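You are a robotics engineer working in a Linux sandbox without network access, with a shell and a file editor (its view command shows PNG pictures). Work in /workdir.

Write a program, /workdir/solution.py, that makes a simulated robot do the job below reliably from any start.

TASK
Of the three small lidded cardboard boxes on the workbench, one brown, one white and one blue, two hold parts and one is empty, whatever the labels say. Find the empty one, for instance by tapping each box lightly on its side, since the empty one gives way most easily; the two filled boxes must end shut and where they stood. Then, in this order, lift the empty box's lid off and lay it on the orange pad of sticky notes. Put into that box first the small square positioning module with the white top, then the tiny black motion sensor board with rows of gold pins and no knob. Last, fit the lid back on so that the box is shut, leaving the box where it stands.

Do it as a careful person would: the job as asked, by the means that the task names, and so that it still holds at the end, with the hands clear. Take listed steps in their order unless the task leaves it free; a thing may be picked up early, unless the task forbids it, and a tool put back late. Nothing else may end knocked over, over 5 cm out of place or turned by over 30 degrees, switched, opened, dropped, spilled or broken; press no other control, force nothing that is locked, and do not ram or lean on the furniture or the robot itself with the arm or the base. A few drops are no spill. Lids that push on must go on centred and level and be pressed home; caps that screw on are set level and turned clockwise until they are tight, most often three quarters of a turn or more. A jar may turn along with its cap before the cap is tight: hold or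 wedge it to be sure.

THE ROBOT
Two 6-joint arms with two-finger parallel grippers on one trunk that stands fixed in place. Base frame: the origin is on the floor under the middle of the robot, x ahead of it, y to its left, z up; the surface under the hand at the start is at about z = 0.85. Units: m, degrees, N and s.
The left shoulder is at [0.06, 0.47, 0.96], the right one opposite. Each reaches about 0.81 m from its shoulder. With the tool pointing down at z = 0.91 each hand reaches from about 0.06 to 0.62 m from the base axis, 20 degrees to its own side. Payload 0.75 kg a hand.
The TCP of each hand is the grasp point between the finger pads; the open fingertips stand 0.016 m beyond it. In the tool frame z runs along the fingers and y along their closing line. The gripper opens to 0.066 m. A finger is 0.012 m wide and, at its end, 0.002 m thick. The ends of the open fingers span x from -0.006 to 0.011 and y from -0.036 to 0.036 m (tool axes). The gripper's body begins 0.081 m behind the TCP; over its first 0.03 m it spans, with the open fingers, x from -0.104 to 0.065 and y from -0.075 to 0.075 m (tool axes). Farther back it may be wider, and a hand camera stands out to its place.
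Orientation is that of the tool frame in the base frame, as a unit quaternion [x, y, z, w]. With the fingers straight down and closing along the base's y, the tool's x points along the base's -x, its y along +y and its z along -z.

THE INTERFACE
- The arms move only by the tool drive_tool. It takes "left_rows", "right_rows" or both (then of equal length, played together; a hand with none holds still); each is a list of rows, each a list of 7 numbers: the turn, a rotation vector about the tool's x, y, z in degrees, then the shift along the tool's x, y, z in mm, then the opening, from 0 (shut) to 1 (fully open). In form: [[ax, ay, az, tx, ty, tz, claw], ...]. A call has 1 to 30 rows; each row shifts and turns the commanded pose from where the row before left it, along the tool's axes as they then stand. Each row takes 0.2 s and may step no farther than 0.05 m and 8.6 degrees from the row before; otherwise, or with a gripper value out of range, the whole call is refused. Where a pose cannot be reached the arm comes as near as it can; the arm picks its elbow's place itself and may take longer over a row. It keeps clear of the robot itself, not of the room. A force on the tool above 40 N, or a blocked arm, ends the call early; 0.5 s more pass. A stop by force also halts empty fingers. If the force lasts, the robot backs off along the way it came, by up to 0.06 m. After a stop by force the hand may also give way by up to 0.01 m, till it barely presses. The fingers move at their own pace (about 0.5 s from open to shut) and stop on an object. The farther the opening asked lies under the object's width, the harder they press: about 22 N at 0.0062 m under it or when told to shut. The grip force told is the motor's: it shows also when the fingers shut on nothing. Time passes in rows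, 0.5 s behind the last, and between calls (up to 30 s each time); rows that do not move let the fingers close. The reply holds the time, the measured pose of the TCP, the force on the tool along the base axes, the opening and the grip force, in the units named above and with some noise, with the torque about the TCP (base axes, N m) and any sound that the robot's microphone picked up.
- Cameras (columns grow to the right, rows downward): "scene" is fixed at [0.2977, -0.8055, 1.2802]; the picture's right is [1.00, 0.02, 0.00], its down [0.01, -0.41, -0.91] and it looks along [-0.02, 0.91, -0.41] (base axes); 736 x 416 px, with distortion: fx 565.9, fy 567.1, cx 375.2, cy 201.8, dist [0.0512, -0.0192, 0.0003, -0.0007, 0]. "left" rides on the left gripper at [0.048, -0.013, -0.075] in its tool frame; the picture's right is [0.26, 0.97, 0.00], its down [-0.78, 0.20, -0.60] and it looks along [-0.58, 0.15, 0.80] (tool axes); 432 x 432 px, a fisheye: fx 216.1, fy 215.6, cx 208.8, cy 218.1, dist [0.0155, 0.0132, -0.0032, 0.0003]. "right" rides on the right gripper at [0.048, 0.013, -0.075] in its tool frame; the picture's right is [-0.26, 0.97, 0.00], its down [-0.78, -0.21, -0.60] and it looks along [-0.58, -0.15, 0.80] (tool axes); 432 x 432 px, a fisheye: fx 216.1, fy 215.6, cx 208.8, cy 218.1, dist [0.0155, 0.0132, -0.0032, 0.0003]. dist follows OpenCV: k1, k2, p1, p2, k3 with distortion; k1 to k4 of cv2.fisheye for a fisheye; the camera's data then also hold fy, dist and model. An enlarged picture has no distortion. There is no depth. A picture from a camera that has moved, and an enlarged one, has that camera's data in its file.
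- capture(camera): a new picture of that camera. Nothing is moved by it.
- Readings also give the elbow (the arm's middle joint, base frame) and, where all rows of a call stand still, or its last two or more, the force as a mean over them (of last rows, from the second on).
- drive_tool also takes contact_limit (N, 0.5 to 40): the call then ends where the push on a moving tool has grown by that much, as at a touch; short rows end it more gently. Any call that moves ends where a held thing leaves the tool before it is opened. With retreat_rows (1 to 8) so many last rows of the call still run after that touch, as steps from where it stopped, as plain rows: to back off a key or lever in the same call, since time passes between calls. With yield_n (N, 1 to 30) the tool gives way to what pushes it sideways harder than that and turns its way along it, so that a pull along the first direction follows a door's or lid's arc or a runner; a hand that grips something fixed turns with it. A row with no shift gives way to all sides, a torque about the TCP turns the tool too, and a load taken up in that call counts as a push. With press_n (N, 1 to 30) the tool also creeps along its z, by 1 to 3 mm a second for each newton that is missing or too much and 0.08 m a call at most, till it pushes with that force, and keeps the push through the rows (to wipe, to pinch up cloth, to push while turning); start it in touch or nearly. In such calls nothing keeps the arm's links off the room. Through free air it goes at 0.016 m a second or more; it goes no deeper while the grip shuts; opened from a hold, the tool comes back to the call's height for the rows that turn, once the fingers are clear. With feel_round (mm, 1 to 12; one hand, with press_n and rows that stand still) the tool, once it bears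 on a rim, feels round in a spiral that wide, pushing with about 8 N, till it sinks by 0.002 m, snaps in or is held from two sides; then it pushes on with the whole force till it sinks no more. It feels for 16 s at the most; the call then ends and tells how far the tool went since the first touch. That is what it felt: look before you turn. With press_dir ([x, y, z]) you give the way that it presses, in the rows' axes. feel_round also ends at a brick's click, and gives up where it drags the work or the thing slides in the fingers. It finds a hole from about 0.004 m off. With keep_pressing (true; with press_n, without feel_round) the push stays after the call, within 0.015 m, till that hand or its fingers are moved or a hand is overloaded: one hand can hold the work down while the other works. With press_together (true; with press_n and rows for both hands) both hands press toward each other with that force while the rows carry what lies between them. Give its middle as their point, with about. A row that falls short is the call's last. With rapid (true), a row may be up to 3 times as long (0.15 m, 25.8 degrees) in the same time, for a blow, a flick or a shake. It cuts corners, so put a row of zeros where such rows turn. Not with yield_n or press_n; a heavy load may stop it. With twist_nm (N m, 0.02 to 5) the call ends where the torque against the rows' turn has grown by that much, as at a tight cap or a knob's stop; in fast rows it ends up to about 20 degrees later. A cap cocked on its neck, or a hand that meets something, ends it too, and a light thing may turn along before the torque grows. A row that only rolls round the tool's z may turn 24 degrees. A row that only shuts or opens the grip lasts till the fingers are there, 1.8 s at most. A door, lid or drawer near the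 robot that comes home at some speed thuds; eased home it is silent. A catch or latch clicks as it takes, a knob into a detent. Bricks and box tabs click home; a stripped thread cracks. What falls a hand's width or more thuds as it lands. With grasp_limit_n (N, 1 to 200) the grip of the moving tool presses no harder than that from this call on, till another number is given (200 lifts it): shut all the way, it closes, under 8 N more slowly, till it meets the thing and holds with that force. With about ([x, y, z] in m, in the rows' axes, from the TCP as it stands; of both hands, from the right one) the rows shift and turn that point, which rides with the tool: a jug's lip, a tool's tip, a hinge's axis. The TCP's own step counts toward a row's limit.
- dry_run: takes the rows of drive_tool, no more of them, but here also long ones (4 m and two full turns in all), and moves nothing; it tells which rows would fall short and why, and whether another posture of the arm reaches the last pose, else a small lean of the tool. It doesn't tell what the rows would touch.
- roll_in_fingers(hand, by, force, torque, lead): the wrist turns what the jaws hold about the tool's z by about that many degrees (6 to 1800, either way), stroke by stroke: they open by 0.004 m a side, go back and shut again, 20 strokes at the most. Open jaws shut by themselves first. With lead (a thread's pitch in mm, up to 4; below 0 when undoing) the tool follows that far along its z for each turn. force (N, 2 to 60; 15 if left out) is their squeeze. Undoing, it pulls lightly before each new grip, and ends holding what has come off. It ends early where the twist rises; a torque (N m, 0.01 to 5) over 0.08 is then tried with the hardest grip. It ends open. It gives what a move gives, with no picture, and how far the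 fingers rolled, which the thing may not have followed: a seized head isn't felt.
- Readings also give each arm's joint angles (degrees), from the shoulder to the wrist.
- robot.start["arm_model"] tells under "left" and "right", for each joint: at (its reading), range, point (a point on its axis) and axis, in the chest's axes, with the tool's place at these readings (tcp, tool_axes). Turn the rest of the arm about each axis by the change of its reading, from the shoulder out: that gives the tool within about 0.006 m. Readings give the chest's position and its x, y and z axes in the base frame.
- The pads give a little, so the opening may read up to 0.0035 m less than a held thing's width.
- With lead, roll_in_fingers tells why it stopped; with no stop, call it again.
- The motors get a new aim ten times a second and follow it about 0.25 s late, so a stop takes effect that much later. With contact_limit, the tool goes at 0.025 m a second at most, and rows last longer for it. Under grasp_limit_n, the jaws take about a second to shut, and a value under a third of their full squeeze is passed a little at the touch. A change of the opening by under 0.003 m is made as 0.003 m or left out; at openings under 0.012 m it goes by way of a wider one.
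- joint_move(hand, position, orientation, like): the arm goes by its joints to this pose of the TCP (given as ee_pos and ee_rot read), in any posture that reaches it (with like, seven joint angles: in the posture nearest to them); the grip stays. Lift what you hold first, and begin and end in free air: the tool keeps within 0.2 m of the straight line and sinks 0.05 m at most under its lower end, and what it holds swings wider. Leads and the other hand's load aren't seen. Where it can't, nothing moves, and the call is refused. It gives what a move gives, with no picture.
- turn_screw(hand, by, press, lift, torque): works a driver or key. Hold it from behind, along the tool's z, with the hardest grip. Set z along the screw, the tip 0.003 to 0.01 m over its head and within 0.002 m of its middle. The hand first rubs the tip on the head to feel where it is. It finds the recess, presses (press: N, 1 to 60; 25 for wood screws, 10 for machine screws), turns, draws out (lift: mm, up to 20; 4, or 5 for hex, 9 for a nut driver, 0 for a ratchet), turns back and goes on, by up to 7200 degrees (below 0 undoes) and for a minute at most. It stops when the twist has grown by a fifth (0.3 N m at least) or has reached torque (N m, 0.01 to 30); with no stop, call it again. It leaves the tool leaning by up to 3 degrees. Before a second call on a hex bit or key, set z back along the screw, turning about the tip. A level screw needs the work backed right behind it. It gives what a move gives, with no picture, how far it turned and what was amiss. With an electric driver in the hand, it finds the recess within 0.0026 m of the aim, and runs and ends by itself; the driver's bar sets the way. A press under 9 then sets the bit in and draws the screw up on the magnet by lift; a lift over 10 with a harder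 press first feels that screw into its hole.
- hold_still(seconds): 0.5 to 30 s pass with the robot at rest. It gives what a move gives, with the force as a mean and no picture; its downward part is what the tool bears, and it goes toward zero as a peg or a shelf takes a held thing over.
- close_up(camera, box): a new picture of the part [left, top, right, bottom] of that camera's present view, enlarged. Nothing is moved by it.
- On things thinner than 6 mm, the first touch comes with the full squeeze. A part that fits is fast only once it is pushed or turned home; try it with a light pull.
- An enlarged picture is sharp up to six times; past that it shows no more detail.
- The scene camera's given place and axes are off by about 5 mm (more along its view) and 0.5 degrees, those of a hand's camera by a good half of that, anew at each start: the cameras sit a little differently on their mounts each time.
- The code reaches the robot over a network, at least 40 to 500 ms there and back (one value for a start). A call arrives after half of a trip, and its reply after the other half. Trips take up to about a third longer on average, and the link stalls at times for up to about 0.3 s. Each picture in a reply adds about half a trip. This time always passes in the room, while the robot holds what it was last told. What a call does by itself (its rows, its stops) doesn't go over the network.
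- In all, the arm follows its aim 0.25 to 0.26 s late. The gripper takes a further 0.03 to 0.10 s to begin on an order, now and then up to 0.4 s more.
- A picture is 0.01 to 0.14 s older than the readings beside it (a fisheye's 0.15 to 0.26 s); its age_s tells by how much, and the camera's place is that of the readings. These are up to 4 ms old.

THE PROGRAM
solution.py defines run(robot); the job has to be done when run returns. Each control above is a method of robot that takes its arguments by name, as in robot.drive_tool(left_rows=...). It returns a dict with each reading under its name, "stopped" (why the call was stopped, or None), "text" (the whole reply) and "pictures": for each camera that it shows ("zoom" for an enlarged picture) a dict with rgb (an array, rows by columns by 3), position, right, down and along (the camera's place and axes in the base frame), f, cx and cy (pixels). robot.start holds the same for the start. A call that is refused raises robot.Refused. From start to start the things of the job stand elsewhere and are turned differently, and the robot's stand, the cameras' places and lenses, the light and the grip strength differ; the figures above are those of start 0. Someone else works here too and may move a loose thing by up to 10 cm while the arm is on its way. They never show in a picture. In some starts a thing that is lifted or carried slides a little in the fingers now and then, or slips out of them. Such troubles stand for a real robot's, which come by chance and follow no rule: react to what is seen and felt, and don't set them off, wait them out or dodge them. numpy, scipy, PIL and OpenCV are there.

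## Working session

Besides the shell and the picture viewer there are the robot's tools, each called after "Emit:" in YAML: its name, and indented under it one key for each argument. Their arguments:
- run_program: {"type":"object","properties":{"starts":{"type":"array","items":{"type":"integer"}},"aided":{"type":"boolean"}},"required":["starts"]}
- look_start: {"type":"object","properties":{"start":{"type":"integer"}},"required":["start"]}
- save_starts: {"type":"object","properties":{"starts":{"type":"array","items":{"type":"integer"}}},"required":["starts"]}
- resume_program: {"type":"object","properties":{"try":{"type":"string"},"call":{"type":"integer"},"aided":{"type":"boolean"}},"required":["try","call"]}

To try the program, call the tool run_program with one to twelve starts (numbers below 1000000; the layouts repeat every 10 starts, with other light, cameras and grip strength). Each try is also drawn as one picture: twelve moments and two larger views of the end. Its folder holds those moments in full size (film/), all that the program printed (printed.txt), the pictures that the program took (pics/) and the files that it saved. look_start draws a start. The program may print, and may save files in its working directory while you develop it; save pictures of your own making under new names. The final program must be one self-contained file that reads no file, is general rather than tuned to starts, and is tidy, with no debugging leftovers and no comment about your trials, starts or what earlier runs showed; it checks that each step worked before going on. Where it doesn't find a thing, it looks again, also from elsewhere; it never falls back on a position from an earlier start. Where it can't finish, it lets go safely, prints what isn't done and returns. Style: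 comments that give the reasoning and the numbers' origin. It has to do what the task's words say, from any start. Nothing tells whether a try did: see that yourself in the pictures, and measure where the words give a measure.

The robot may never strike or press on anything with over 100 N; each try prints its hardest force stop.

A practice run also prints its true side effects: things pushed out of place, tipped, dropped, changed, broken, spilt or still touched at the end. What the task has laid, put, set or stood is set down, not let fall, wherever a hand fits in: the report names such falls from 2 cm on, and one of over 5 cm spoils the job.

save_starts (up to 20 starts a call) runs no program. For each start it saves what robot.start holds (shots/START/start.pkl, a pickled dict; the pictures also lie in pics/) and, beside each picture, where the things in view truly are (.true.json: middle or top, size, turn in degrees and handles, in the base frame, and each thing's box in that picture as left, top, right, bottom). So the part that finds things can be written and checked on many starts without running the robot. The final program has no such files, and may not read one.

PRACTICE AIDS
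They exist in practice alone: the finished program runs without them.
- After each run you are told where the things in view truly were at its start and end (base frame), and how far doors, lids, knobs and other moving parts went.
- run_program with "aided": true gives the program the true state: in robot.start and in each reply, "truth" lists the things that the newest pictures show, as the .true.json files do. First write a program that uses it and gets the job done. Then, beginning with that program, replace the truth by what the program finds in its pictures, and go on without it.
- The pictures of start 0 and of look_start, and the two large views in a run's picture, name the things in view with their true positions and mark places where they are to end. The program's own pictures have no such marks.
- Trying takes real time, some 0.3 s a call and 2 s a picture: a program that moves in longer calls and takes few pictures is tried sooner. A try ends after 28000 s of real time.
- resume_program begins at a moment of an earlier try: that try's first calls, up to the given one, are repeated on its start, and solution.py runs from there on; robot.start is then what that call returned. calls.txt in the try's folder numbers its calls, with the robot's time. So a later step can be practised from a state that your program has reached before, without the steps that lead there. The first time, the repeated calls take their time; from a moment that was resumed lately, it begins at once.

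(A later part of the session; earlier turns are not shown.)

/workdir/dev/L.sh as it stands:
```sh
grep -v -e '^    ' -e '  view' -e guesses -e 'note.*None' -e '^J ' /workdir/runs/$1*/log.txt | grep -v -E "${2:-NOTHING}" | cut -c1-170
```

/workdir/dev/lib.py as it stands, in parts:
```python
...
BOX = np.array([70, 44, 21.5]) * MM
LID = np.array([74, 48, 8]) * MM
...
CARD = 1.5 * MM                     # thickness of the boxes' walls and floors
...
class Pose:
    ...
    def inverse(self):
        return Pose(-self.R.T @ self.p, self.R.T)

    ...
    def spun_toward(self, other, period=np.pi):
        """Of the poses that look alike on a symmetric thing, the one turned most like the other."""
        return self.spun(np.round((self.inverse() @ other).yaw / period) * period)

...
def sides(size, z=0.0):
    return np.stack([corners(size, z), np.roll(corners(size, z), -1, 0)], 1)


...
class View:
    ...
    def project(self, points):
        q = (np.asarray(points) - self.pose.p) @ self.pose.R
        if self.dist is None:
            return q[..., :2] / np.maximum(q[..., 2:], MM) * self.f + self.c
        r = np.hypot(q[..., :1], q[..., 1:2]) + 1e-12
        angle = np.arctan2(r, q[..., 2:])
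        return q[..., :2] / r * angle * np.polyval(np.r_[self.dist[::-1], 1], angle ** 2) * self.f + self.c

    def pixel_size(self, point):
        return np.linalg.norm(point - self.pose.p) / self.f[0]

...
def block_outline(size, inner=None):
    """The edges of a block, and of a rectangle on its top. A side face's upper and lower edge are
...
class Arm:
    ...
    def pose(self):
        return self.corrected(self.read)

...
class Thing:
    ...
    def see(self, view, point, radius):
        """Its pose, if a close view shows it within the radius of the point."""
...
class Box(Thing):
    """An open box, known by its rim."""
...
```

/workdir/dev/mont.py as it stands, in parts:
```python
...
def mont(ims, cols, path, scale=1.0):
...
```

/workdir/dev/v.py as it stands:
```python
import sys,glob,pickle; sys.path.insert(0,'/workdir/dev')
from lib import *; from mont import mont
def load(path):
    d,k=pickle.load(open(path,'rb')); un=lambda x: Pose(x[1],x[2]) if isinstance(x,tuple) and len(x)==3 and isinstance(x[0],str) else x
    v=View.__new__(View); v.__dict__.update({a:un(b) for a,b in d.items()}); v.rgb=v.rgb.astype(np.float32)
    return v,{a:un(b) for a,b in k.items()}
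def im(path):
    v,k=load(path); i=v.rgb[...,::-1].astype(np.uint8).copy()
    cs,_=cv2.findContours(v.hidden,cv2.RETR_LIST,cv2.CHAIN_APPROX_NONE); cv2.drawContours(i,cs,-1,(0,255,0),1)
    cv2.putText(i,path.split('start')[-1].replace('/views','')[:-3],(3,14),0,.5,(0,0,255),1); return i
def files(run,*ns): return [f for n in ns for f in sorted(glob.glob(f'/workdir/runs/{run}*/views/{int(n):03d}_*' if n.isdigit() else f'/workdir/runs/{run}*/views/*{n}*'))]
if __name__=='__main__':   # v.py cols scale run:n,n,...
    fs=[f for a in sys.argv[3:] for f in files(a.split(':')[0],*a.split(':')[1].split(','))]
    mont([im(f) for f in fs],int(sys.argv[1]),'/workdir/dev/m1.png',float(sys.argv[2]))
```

Emit:
run_program:
  starts: [1,3,4,5]

```text
start 1: the program ran to its end; ended at 450 s after 253 calls; force stops 0; side effects: none; picture: runs/018_start1/film.png
truly, at the start (base frame, m): 
truly, at the end (base frame, m): box lid middle [0.39, 0.138, 0.854], turned -91.0 degrees; sticky notes middle [0.293, -0.118, 0.855], turned 144.0 degrees; positioning module middle [0.392, 0.024, 0.855], turned 180.0 degrees; parts box middle [0.392, 0.033, 0.861], turned -91.0 degrees; motion sensor board middle [0.396, 0.05, 0.858], turned -3.0 degrees; box lid middle [0.28, 0.199, 0.869], turned -90.0 degrees; parts box middle [0.28, 0.199, 0.861], turned -90.0 degrees; probe lead middle [0.542, 0.474, 0.857]; brass tip cleaner middle [0.56, -0.56, 0.863], turned -90.0 degrees; solder wire middle [0.538, -0.652, 0.876]; soldering iron middle [0.629, -0.475, 0.891], turned 0.0 degrees; iron cord middle [0.551, -0.632, 0.857]; probe lead middle [0.61, 0.445, 0.86]; solder spool middle [0.57, -0.655, 0.888], turned to -0.0 degrees (shut 0.0, open 360.0);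 solder reel stand middle [0.57, -0.655, 0.874], turned -90.0 degrees; test probe middle [0.615, 0.315, 0.857], turned -90.0 degrees
truly, parts that move: meter dial turns from -60 (shut) to 60 (open) degrees: -60 at the start, -60 to -60 on the way, -60 at the end; solder spool turns from 0 (shut) to 360 (open) degrees: -0 at the start, -0 to -0 on the way, -0 at the end; encoder knob turns from 0 (shut) to 360 (open) degrees: 0 at the start, 0 to 0 on the way, 0 at the end; plus contact spring slides from 0 (shut) to 2 (open) mm: -0 at the start, -0 to -0 on the way, -0 at the end; servo tester switch turns from -12 (shut) to 12 (open) degrees: -12 at the start, -12 to -12 on the way, -12 at the end; servo tester dial turns from -90 (shut) to 90 (open) degrees: 0 at the start, 0 to 0 on the way, 0 at the end
The white box is empty.
Trouble: the white box is not where it was.
Trouble: the white lid does not sit right on the white box.
Trouble: the white lid does not sit right on the white box.
Trouble: the white box is too far to get to in one go.
Giving up (no success in 4 tries). Not done: fit the lid back on.

start 3: the program ran to its end; ended at 863 s after 357 calls; force stops 0; side effects: parts box was pushed out of place; picture: runs/018_start3/film.png
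truly, at the start (base frame, m): box lid middle [0.38, 0.044, 0.869], turned -90.0 degrees; sticky notes middle [0.256, -0.132, 0.855], turned -22.0 degrees; positioning module middle [0.328, 0.102, 0.853], turned 42.0 degrees; parts box middle [0.38, 0.044, 0.861], turned -90.0 degrees; motion sensor board middle [0.392, -0.116, 0.856], turned -65.0 degrees; box lid middle [0.25, 0.044, 0.869], turned -90.0 degrees; parts box middle [0.25, 0.044, 0.861], turned -90.0 degrees; box lid middle [0.28, 0.204, 0.869], turned -90.0 degrees; parts box middle [0.28, 0.204, 0.861], turned -90.0 degrees; black lead middle [0.499, -0.083, 0.864]; red lead middle [0.503, 0.095, 0.865]; encoder knob middle [0.509, -0.031, 0.875], turned to 0.0 degrees (shut 0.0, open 360.0); rotary encoder middle [0.513, -0.031, 0.859], turned -87.0 degrees; display module middle [0.513, 0.016, 0.854], turned -88.0 degrees; protective film middle [0.513, 0.012, 0.86], turned -88.0 degrees; charger board middle [0.516, -0.01, 0.854], turned -89.0 degrees
truly, at the end (base frame, m): box lid middle [0.361, -0.177, 0.874], turned -86.0 degrees; sticky notes middle [0.256, -0.132, 0.855], turned -22.0 degrees; positioning module middle [0.392, 0.119, 0.853], turned 39.0 degrees; parts box middle [0.342, -0.178, 0.862], turned -86.0 degrees; motion sensor board middle [0.392, -0.116, 0.856], turned -65.0 degrees; box lid middle [0.28, 0.204, 0.869], turned -90.0 degrees; parts box middle [0.28, 0.204, 0.861], turned -90.0 degrees; probe lead middle [0.542, 0.474, 0.857]; brass tip cleaner middle [0.56, -0.56, 0.863], turned -90.0 degrees; solder wire middle [0.538, -0.652, 0.876]; soldering iron middle [0.629, -0.475, 0.891], turned 0.0 degrees; iron cord middle [0.552, -0.632, 0.857]; probe lead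 middle [0.61, 0.445, 0.86]; solder spool middle [0.57, -0.655, 0.888], turned to -0.0 degrees (shut 0.0, open 360.0); solder reel stand middle [0.57, -0.655, 0.874], turned -90.0 degrees; test probe middle [0.615, 0.315, 0.857], turned -90.0 degrees
truly, parts that move: encoder knob turns from 0 (shut) to 360 (open) degrees: 0 at the start, 0 to 0 on the way, 0 at the end; meter dial turns from -60 (shut) to 60 (open) degrees: -60 at the start, -60 to -60 on the way, -60 at the end; solder spool turns from 0 (shut) to 360 (open) degrees: -0 at the start, -0 to -0 on the way, -0 at the end; plus contact spring slides from 0 (shut) to 2 (open) mm: -0 at the start, -0 to -0 on the way, -0 at the end; servo tester switch turns from -12 (shut) to 12 (open) degrees: -12 at the start, -12 to -12 on the way, -12 at the end; servo tester dial turns from -90 (shut) to 90 (open) degrees: 0 at the start, 0 to 0 on the way, 0 at the end; hot plate switch turns from -12 (shut) to 12 (open) degrees: -12 at the start, -12 to -12 on the way, -12 at the end
Trouble: the white box is not where it was.
Trouble: the white lid is not where it was.
Trouble: not found: white lid.
Trouble: not found: white lid.
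Giving up (no success in 4 tries). Not done: find the empty box and lay its lid on the pad; put the positioning module in; put the motion sensor board in; fit the lid back on.

start 4: the program ran to its end; ended at 281 s after 133 calls; force stops 0; side effects: none; picture: runs/018_start4/film.png
truly, at the start (base frame, m): 
truly, at the end (base frame, m): box lid middle [0.381, 0.111, 0.869], turned -90.0 degrees; sticky notes middle [0.315, -0.007, 0.855], turned -66.0 degrees; positioning module middle [0.382, 0.101, 0.855], turned 177.0 degrees; parts box middle [0.381, 0.11, 0.861], turned -90.0 degrees; motion sensor board middle [0.379, 0.119, 0.858], turned -100.0 degrees; box lid middle [0.28, 0.271, 0.869], turned -90.0 degrees; parts box middle [0.28, 0.271, 0.861], turned -90.0 degrees; probe lead middle [0.542, 0.424, 0.857]; brass tip cleaner middle [0.56, -0.61, 0.863], turned -90.0 degrees; soldering iron middle [0.629, -0.525, 0.891], turned 0.0 degrees; probe lead middle [0.61, 0.395, 0.86]; box lid middle [0.25, 0.111, 0.869], turned -90.0 degrees; solder wire middle [0.538, -0.702, 0.876]; parts box middle [0.25, 0.111, 0.861], turned -90.0 degrees; header board middle [0.63, -0.395, 0.858], turned -90.0 degrees; iron cord middle [0.551, -0.682, 0.857]
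The white box is empty.
Done: both parts are in the white box, and it is shut.

start 5: the program ran to its end; ended at 342 s after 195 calls; force stops 0; side effects: none; picture: runs/018_start5/film.png
truly, at the start (base frame, m): 
truly, at the end (base frame, m): box lid middle [0.379, -0.054, 0.869], turned -90.0 degrees; sticky notes middle [0.239, -0.156, 0.855], turned -21.0 degrees; positioning module middle [0.375, -0.064, 0.855], turned 89.0 degrees; parts box middle [0.379, -0.053, 0.861], turned -90.0 degrees; brass tip cleaner middle [0.56, -0.51, 0.863], turned -90.0 degrees; solder wire middle [0.538, -0.602, 0.876]; iron cord middle [0.552, -0.582, 0.857]; solder spool middle [0.57, -0.605, 0.888], turned to -0.0 degrees (shut 0.0, open 360.0); soldering iron middle [0.629, -0.425, 0.891], turned 0.0 degrees; solder reel stand middle [0.57, -0.605, 0.874], turned -90.0 degrees; box lid middle [0.28, 0.105, 0.869], turned -90.0 degrees; parts box middle [0.28, 0.105, 0.861], turned -90.0 degrees; red lead middle [0.503, 0.145, 0.865]; iron rest middle [0.657, -0.425, 0.876], turned -90.0 degrees; header board middle [0.63, -0.295, 0.858], turned -90.0 degrees; box lid middle [0.25, -0.055, 0.869], turned -90.0 degrees
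truly, parts that move: solder spool turns from 0 (shut) to 360 (open) degrees: -0 at the start, -0 to -0 on the way, -0 at the end; servo tester switch turns from -12 (shut) to 12 (open) degrees: -12 at the start, -12 to -12 on the way, -12 at the end; servo tester dial turns from -90 (shut) to 90 (open) degrees: 0 at the start, 0 to 0 on the way, 0 at the end; encoder knob turns from 0 (shut) to 360 (open) degrees: 0 at the start, 0 to 0 on the way, 0 at the end; meter dial turns from -60 (shut) to 60 (open) degrees: -60 at the start, -60 to -60 on the way, -60 at the end
The white box is empty.
Trouble: the pad of sticky notes has moved.
Done: both parts are in the white box, and it is shut.
```

```bash
cd /workdir; sh dev/L.sh 018_start3 | sed -n '/open_if/,$p' | head -40; echo; sh dev/L.sh 018_start1 | sed -n '/open_if/,$p' | grep -v '^settle'; grep 'view.*\(look\|held\) white' runs/018_start[13]/log.txt | sed 's/.*start//; s/log.txt:  view//' | tr '\n' ';'
```

```text
STEP open_if_empty white box 128.90
plan white lid 32.62 right <[378.1  38.9 867.7] yaw 93.5 tilt [-1.  17.2]>
  note white lid <[376.1  47.2 877.8] yaw 94.6 tilt [-0.7 -2.1]> right level [-1.3  1. ] rise -2.44
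  note white lid <[381.   42.  873.9] yaw 95.5 tilt [ 0.4 -0.9]> right level [-2.1  1.6] rise -3.41
roll right -1.63
settle [ 4.3 -2.7  0.5] [ 0.5 -0.1 -0.6]
settle [ 2.1 -2.4 -2.4] [-0.3  0.2 -0.3]
settle [ 1.8 -0.8 -0.4] [ 0.1 -0.  -0.3]
settle [1.3 0.4 0.6] [ 0.1  0.  -0.2]
settle [-0.1 -1.5 -1.1] [-0.   0.2  0.1]
gripped white lid 45.20 <[-0.2  0.  -4.5] yaw -0.1 tilt [17.2  0.2]>
regard white lid None
TROUBLE the white box is not where it was
STEP open_if_empty white box 173.10
settle [-0.4  1.2 -0.3] [ 0.1 -0.1  0.1]
  note white box <[ 345.  -186.8  863.2] yaw 92.6 tilt [-2.4  5.9]> right level [ 2.3 -2.3] rise 13.26
plan white lid 59.87 right <[ 349.8 -179.   852.6] yaw -90.1 tilt [-0.2  0.4]>
TROUBLE the white lid is not where it was
STEP open_if_empty white box 228.00
TROUBLE not found: white lid
STEP open_if_empty white box 577.20
TROUBLE not found: white lid
STEP park 848.70

STEP open_if_empty white box 108.50
plan white lid 34.31 right <[379.   38.1 867.7] yaw 90.6 tilt [-0.2 17.2]>
  note white lid <[378.9  38.2 877.9] yaw 90.4 tilt [-1.4 -0.1]> right level [-1.5  0.7] rise -4.08
  note white lid <[378.9  37.2 872.9] yaw 91.1 tilt [ 0.8 -1.2]> right level [-2.7  1.3] rise -3.94
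roll right -3.90
gripped white lid 48.10 <[ 1.2  0.  -4.8] yaw 0.0 tilt [17.1  0.1]>
regard white lid <[ 0.3 -0.  -0. ] yaw -0.1 tilt [0.1 0.1]>
  note white box <[377.6  35.4 873.8] yaw 88.5 tilt [-2.1  2.1]> right level [-0.3  0.3] rise -5.84
regard white lid <[-0.  0.  0.] yaw -0.0 tilt [-0.  -0.1]>
  contents white box 0.88 0.063 5.00
  note pad of sticky notes <[ 293.6 -114.3  859.4] yaw 53.0 tilt [ 1.7 -2. ]> right level [-3.   0.7] rise -2.13
regard white lid <[ 0.2  0.  -4.9] yaw 0.0 tilt [ 2.5 -0. ]>
  note white lid <[ 296.1 -115.   870.7] yaw 143.3 tilt [-0.3 -0.2]> right level [-3.   0.7] rise -2.13
check white lid <[ 0.  -1.5  2.7] yaw 0.3 tilt [0.1 0.3]>
  note white lid <[ 296.1 -115.   870.7] yaw 143.3 tilt [-0.3 -0.2]> right level [-2.8  1. ] rise -4.88
STEP put_in positioning module white box 159.60
plan positioning module 4.68 left <[433.3 132.6 845.9] yaw 40.8 tilt [-0. -0.]>
  note positioning module <[431.8 132.9 858. ] yaw 41.4 tilt [0. 0.]> left level [ 0.5 -0.3] rise -0.20
  note positioning module <[431.8 133.4 857.6] yaw 41.6 tilt [0. 0.]> left level [ 0.5 -0.3] rise -0.20
gripped positioning module 18.40 <[-0.6  0.  -4.4] yaw 0.2 tilt [0.1 0.1]>
regard positioning module None
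  note white box <[378.3  40.3 870.4] yaw 90.5 tilt [ 0.3 -0.2]> left level [ 0.6 -0.7] rise 0.70
regard positioning module None
in box <[ -9.6  -0.  -12.5] yaw -90.0 tilt [0. 0.]> <[ -9.6  -0.6 -16.9] yaw -89.8 tilt [-0.1 -0.1]>
  miss [ 0.1  1.  -0.8]
  note white box <[379.2  39.3 871.3] yaw 90.4 tilt [-0.4  0.1]> left level [ 0.4 -0.4] rise 0.79
  contents white box 0.97 0.188 -9.44
STEP put_in motion sensor board white box 211.40
plan motion sensor board 36.22 right <[ 377.2 -119.2  852.5] yaw 129.3 tilt [-12.4  15.2]>
  note motion sensor board <[ 378.8 -122.6  862.6] yaw 128.5 tilt [0. 0.]> right level [-2.8  1. ] rise -4.88
  note motion sensor board <[ 379.1 -122.7  862.6] yaw 128.2 tilt [0. 0.]> right level [-2.8  1. ] rise -4.88
gripped motion sensor board 17.30 <[ 0.7  0.  -6.6] yaw 0.3 tilt [19.6 -0. ]>
regard motion sensor board <[-0.1  0.2 -1. ] yaw 0.1 tilt [-0.6  0.2]>
  note white box <[379.9  36.3 869.9] yaw 89.2 tilt [0.  0.4]> right level [-2.6  0.7] rise -3.68
regard motion sensor board <[ 0.  -0.   0.1] yaw 0.3 tilt [-0.1  0.1]>
in box <[16.2  0.2 -4. ] yaw -0.0 tilt [0. 0.]> <[17.9  0.1 -9.5] yaw 0.3 tilt [19.6  0.1]>
  miss [-0.2 -0.5  0.7]
  note white box <[378.9  39.5 871.5] yaw 90.3 tilt [-0.   0.1]> left level [ 0.4 -0.3] rise 0.73
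  contents white box 0.97 0.374 15.86
STEP shut white box 261.40
plan white lid 61.84 right <[ 295.9 -115.1  862.5] yaw 143.3 tilt [-11.9   8.9]>
  note white lid <[ 296.8 -115.5  868.7] yaw 143.1 tilt [-0.4 -0.3]> right level [-2.5  1.2] rise -3.96
  note white lid <[ 294.4 -115.4  868.5] yaw 143.4 tilt [-0.2  0.5]> right level [-2.   0.9] rise -4.55
roll right -5.69
gripped white lid 48.10 <[ 2.1  0.  -5.2] yaw -0.2 tilt [14.7  0.3]>
regard white lid <[-1.1  0.1 -0.9] yaw -0.3 tilt [-0.6  0.2]>
  note white box <[377.9  37.1 868.8] yaw 90.8 tilt [0.2 0.7]> right level [-1.8  0.7] rise -2.54
TROUBLE the white box is not where it was
STEP shut white box 286.90
plan white lid 23.49 right <[390.5 -68.4 855.5] yaw 90.3 tilt [ 0.2 12.9]>
  note white lid <[389.2 -68.1 858.4] yaw 90.5 tilt [ 0.8 -0.9]> right level [-1.8  0.7] rise -2.54
  note white lid <[389.7 -68.5 859.4] yaw 90.6 tilt [ 0.5 -0.9]> right level [-1.8  0.7] rise -2.54
gripped white lid 47.80 <[ 2.   0.  -5.9] yaw -0.2 tilt [12.4 -0.2]>
regard white lid <[ 0.3  0.1 -0.7] yaw -0.2 tilt [0.7 0.4]>
  note white box <[377.3  38.  869.1] yaw 90.1 tilt [-2.1  1.6]> right level [0.8 0.3] rise 0.48
regard white lid <[-0.  -0.   0.1] yaw -0.0 tilt [-0.2  0.2]>
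  miss [ 0.4  0.9 -0.3]
  miss [-1.3 -1.6 -7.3]
  miss [-0.3  0.4 -3. ]
  miss [-1.2 -1.2 -6. ]
  note white lid <[375.4  40.8 877. ] yaw 90.0 tilt [ 2.7 -2.5]> right level [0.8 0.3] rise 0.48
check white lid <[1.7 0.3 4. ] yaw -0.2 tilt [-2.5 -2.7]>
TROUBLE the white lid does not sit right on the white box
STEP shut white box 349.10
plan white lid 15.56 left <[375.1  41.1 870.7] yaw -89.9 tilt [-2.7 -0. ]>
  note white lid <[379.1  44.4 873.5] yaw 89.0 tilt [ 1.2 -0.4]> left level [ 0.4 -0.3] rise 0.73
  note white lid <[379.4  44.2 874.4] yaw 89.0 tilt [ 0.3 -0. ]> left level [ 0.4 -0.3] rise 0.73
gripped white lid 48.10 <[-0.3  0.  -6.7] yaw 179.8 tilt [2.4 0. ]>
regard white lid <[-0.9 -0.1 -0.4] yaw 0.0 tilt [-0.2  0. ]>
  note white box <[380.5  45.5 868.4] yaw 89.6 tilt [-3.  -1.5]> left level [-2.9  0.1] rise 5.88
regard white lid <[ 0.1 -0.  -0. ] yaw 0.1 tilt [ 0.1 -0.1]>
  miss [ 1.6  0.3 -1.1]
  miss [ 1.8  1.8 -5.5]
  miss [ 0.1  0.4 -6. ]
  miss [-0.3  0.9 -7.3]
  note white lid <[380.5  44.9 884.5] yaw 88.2 tilt [-7.7  8.3]> left level [-2.9  0.1] rise 5.88
check white lid <[ 0.7 -2.4 11.5] yaw -1.4 tilt [8.2 7.7]>
TROUBLE the white lid does not sit right on the white box
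STEP shut white box 407.60
plan white lid 22.44 left <[381.3  44.1 878.7] yaw -90.8 tilt [ 7.8 -0.8]>
  note white lid <[380.9  46.1 881.5] yaw 88.5 tilt [-7.8  7.1]> left level [-2.9  0.1] rise 5.88
  note white lid <[380.2  44.9 884.1] yaw 88.2 tilt [-7.9  8.1]> left level [-2.9  0.1] rise 5.88
gripped white lid 47.80 <[-0.5  0.  -7.2] yaw -180.0 tilt [-7.7 -0.2]>
regard white lid <[ 1.5 -0.3 -0.4] yaw -0.2 tilt [-0.3  0.5]>
  note white box <[391.   35.4 873.8] yaw 89.9 tilt [3.1 1. ]> left level [ 0.2 -0.8] rise 0.51
regard white lid <[ 0.1  0.3 -0.3] yaw -0.2 tilt [-0.3  0.5]>
TROUBLE the white box is too far to get to in one go
STEP park 443.30
1/ 3 look white lid;1/ 4 look white lid;1/ 7 look white lid;1/ 8 look white lid;1/ 46 look white lid;1/ 47 look white lid;1/ 48 held white lid;1/ 49 look white box;1/ 50 held white lid;1/ 52 held white lid;1/ 53 look white lid;1/ 57 look white box;1/ 59 look white box;1/ 63 look white box;1/ 65 look white box;1/ 66 look white lid;1/ 67 look white lid;1/ 68 held white lid;1/ 69 look white box;1/ 73 look white lid;1/ 74 look white lid;1/ 75 held white lid;1/ 76 look white box;1/ 77 held white lid;1/ 78 look white lid;1/ 79 look white lid;1/ 80 look white lid;1/ 81 held white lid;1/ 82 look white box;1/ 83 held white lid;1/ 84 look white lid;1/ 85 look white lid;1/ 86 look white lid;1/ 87 held white lid;1/ 88 look white box;1/ 89 held white lid;3/ 3 look white lid;3/ 4 look white lid;3/ 7 look white lid;3/ 8 look white lid;3/ 44 look white lid;3/ 45 look white lid;3/ 46 held white lid;3/ 47 look white box;3/ 59 look white lid;
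```

```bash
cd /workdir; python3 dev/v.py 4 0.8 018_start3:45,46,47,48 018_start1:49,69,76,82,88,55,56,78
```

```text
(no output)
```

View /workdir/dev/m1.png

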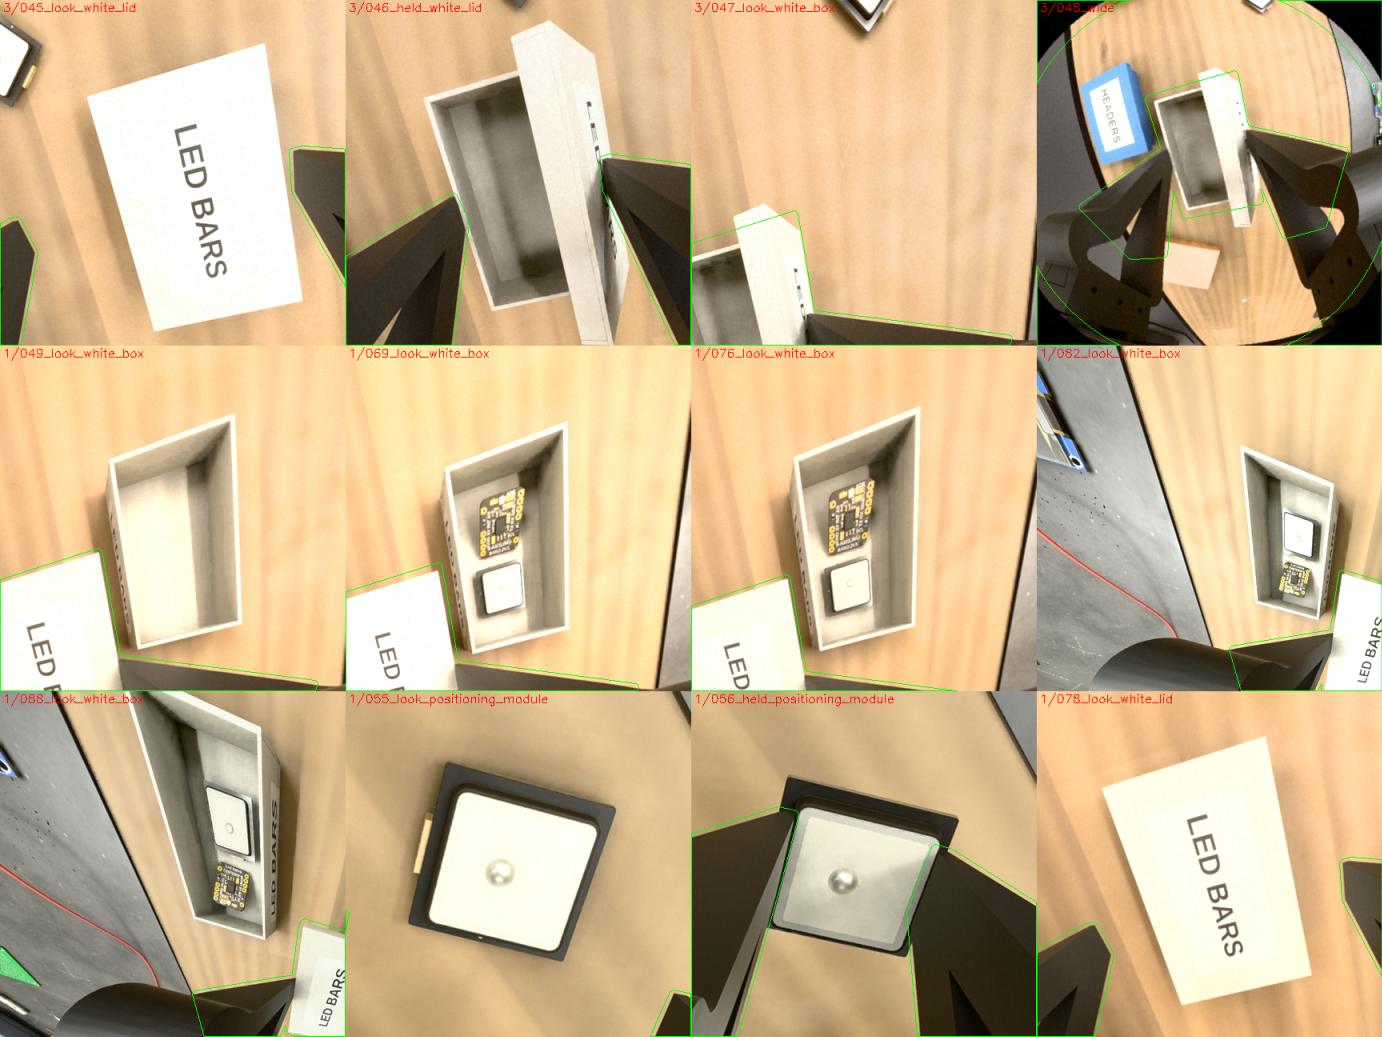

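```bash
cd /workdir; for n in 46 47 49 69 76 82; do grep -A3 "view $n " runs/018_start1/log.txt | grep fit | cut -c1-110; done;  for n in 44 45; do grep -A3 "view $n " runs/018_start3/log.txt | grep fit| cut -c1-110; done; cat > dev/t10.py <<'E'
from v import *
ims=[]
for r,n in(('018_start1','46'),('018_start1','47'),('018_start1','49'),('018_start1','82'),('018_start3','44'),('018_start3','45')):
    f=files(r,n)[0]; v,k=load(f); b=Box('white'); t=b if 'box' in f else b.lid
    p=t.see(v,k['expected'].p,.02).spun_toward(k['expected'])
    rim=[[a,c] for a,c in zip(sides(BOX),sides(BOX-2*CARD))]
    ol=rim if t is b else block_outline(LID)(p.inverse()(v.pose.p),v.pixel_size(p.p))
    S=1.5; i=cv2.resize(v.rgb[...,::-1].astype(np.uint8),None,fx=S,fy=S,interpolation=cv2.INTER_CUBIC)
    for g in ol:
        for e in g:
            for u in v.project(p(np.linspace(*e,12))): cv2.circle(i,((u+.5)*S-.5).round().astype(int).tolist(),1,(0,0,255),-1)
    ims.append(i); print(n,'f',v.f,'c',v.c,'px',v.pixel_size(p.p)*1000, 'eye',p.inverse()(v.pose.p)*1000)
mont(ims,3,'dev/m1.png')
E
python3 dev/t10.py
```

```text
    fit white lid 0.00 <[378.9  38.2 877.9] yaw 90.4 tilt [-1.4 -0.1]> 0.80
    fit white lid -4.00 <[378.1  26.6 880.7] yaw 90.6 tilt [ 2.  -0.4]> 0.76
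    fit white lid 4.00 <[378.9  38.2 877.9] yaw 90.4 tilt [-1.4 -0.1]> 0.80
    fit white lid 0.00 <[378.9  37.2 872.9] yaw 91.1 tilt [ 0.8 -1.2]> 1.00
    fit white box 0.00 <[378.1  35.2 872.3] yaw 87.4 tilt [-3.9  4.2]> 0.74
    fit white box -4.00 <[378.1  35.2 872.3] yaw 87.4 tilt [-3.9  4.2]> 0.74
    fit white box 4.00 <[377.6  35.4 873.8] yaw 88.5 tilt [-2.1  2.1]> 0.79
    fit white box 0.00 <[374.8  38.  870.1] yaw 89.2 tilt [-3.7  3.6]> 0.65
    fit white box -4.00 <[374.8  38.  870.1] yaw 89.2 tilt [-3.7  3.6]> 0.65
    fit white box 4.00 <[374.2  38.3 872. ] yaw 90.1 tilt [-1.4  1.8]> 0.72
    fit white box 0.00 <[375.1  38.3 872.8] yaw 89.2 tilt [-3.5  3.3]> 0.72
    fit white box -4.00 <[377.3  38.  869.1] yaw 90.1 tilt [-2.1  1.6]> 0.79
    fit white box 4.00 <[374.6  38.4 874.3] yaw 90.3 tilt [-1.5  1.3]> 0.78
    fit white box 0.00 <[380.5  45.5 868.4] yaw 89.6 tilt [-3.  -1.5]> 0.86
    fit white box -4.00 <[380.5  45.5 868.4] yaw 89.6 tilt [-3.  -1.5]> 0.86
    fit white box 4.00 <[377.5  43.8 873.9] yaw 89.4 tilt [-2.2 -1.1]> 0.82
    fit white lid 0.00 <[376.1  47.2 877.8] yaw 94.6 tilt [-0.7 -2.1]> 0.91
    fit white lid -4.00 <[364.1  39.4 865. ] yaw 94.3 tilt [ 9.  -0.1]> 0.42
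    fit white lid 4.00 <[376.1  47.2 877.8] yaw 94.6 tilt [-0.7 -2.1]> 0.91
    fit white lid 0.00 <[381.   42.  873.9] yaw 95.5 tilt [ 0.4 -0.9]> 1.00
46 f [293.4 293.4] c [ 70.4 474.3] px 0.4404845136569799 eye [-25.7  46.8 117.7]
47 f [503.6 503.6] c [210.9 334.8] px 0.2364601085932657 eye [ 22.   -7.  116.8]
49 f [320.3 320.3] c [ 77.8 479.9] px 0.40887629803248393 eye [-29.8  38.  121.7]
82 f [190.8 190.8] c [409. 409.] px 0.68007567530201 eye [ -0.7  40.9 123.1]
44 f [291.8 291.8] c [ 51. 470.] px 0.45101165809206306 eye [-26.7  52.  117.9]
45 f [504. 504.] c [180.8 338.9] px 0.2391979271458475 eye [ 25.9   2.6 117.7]
```

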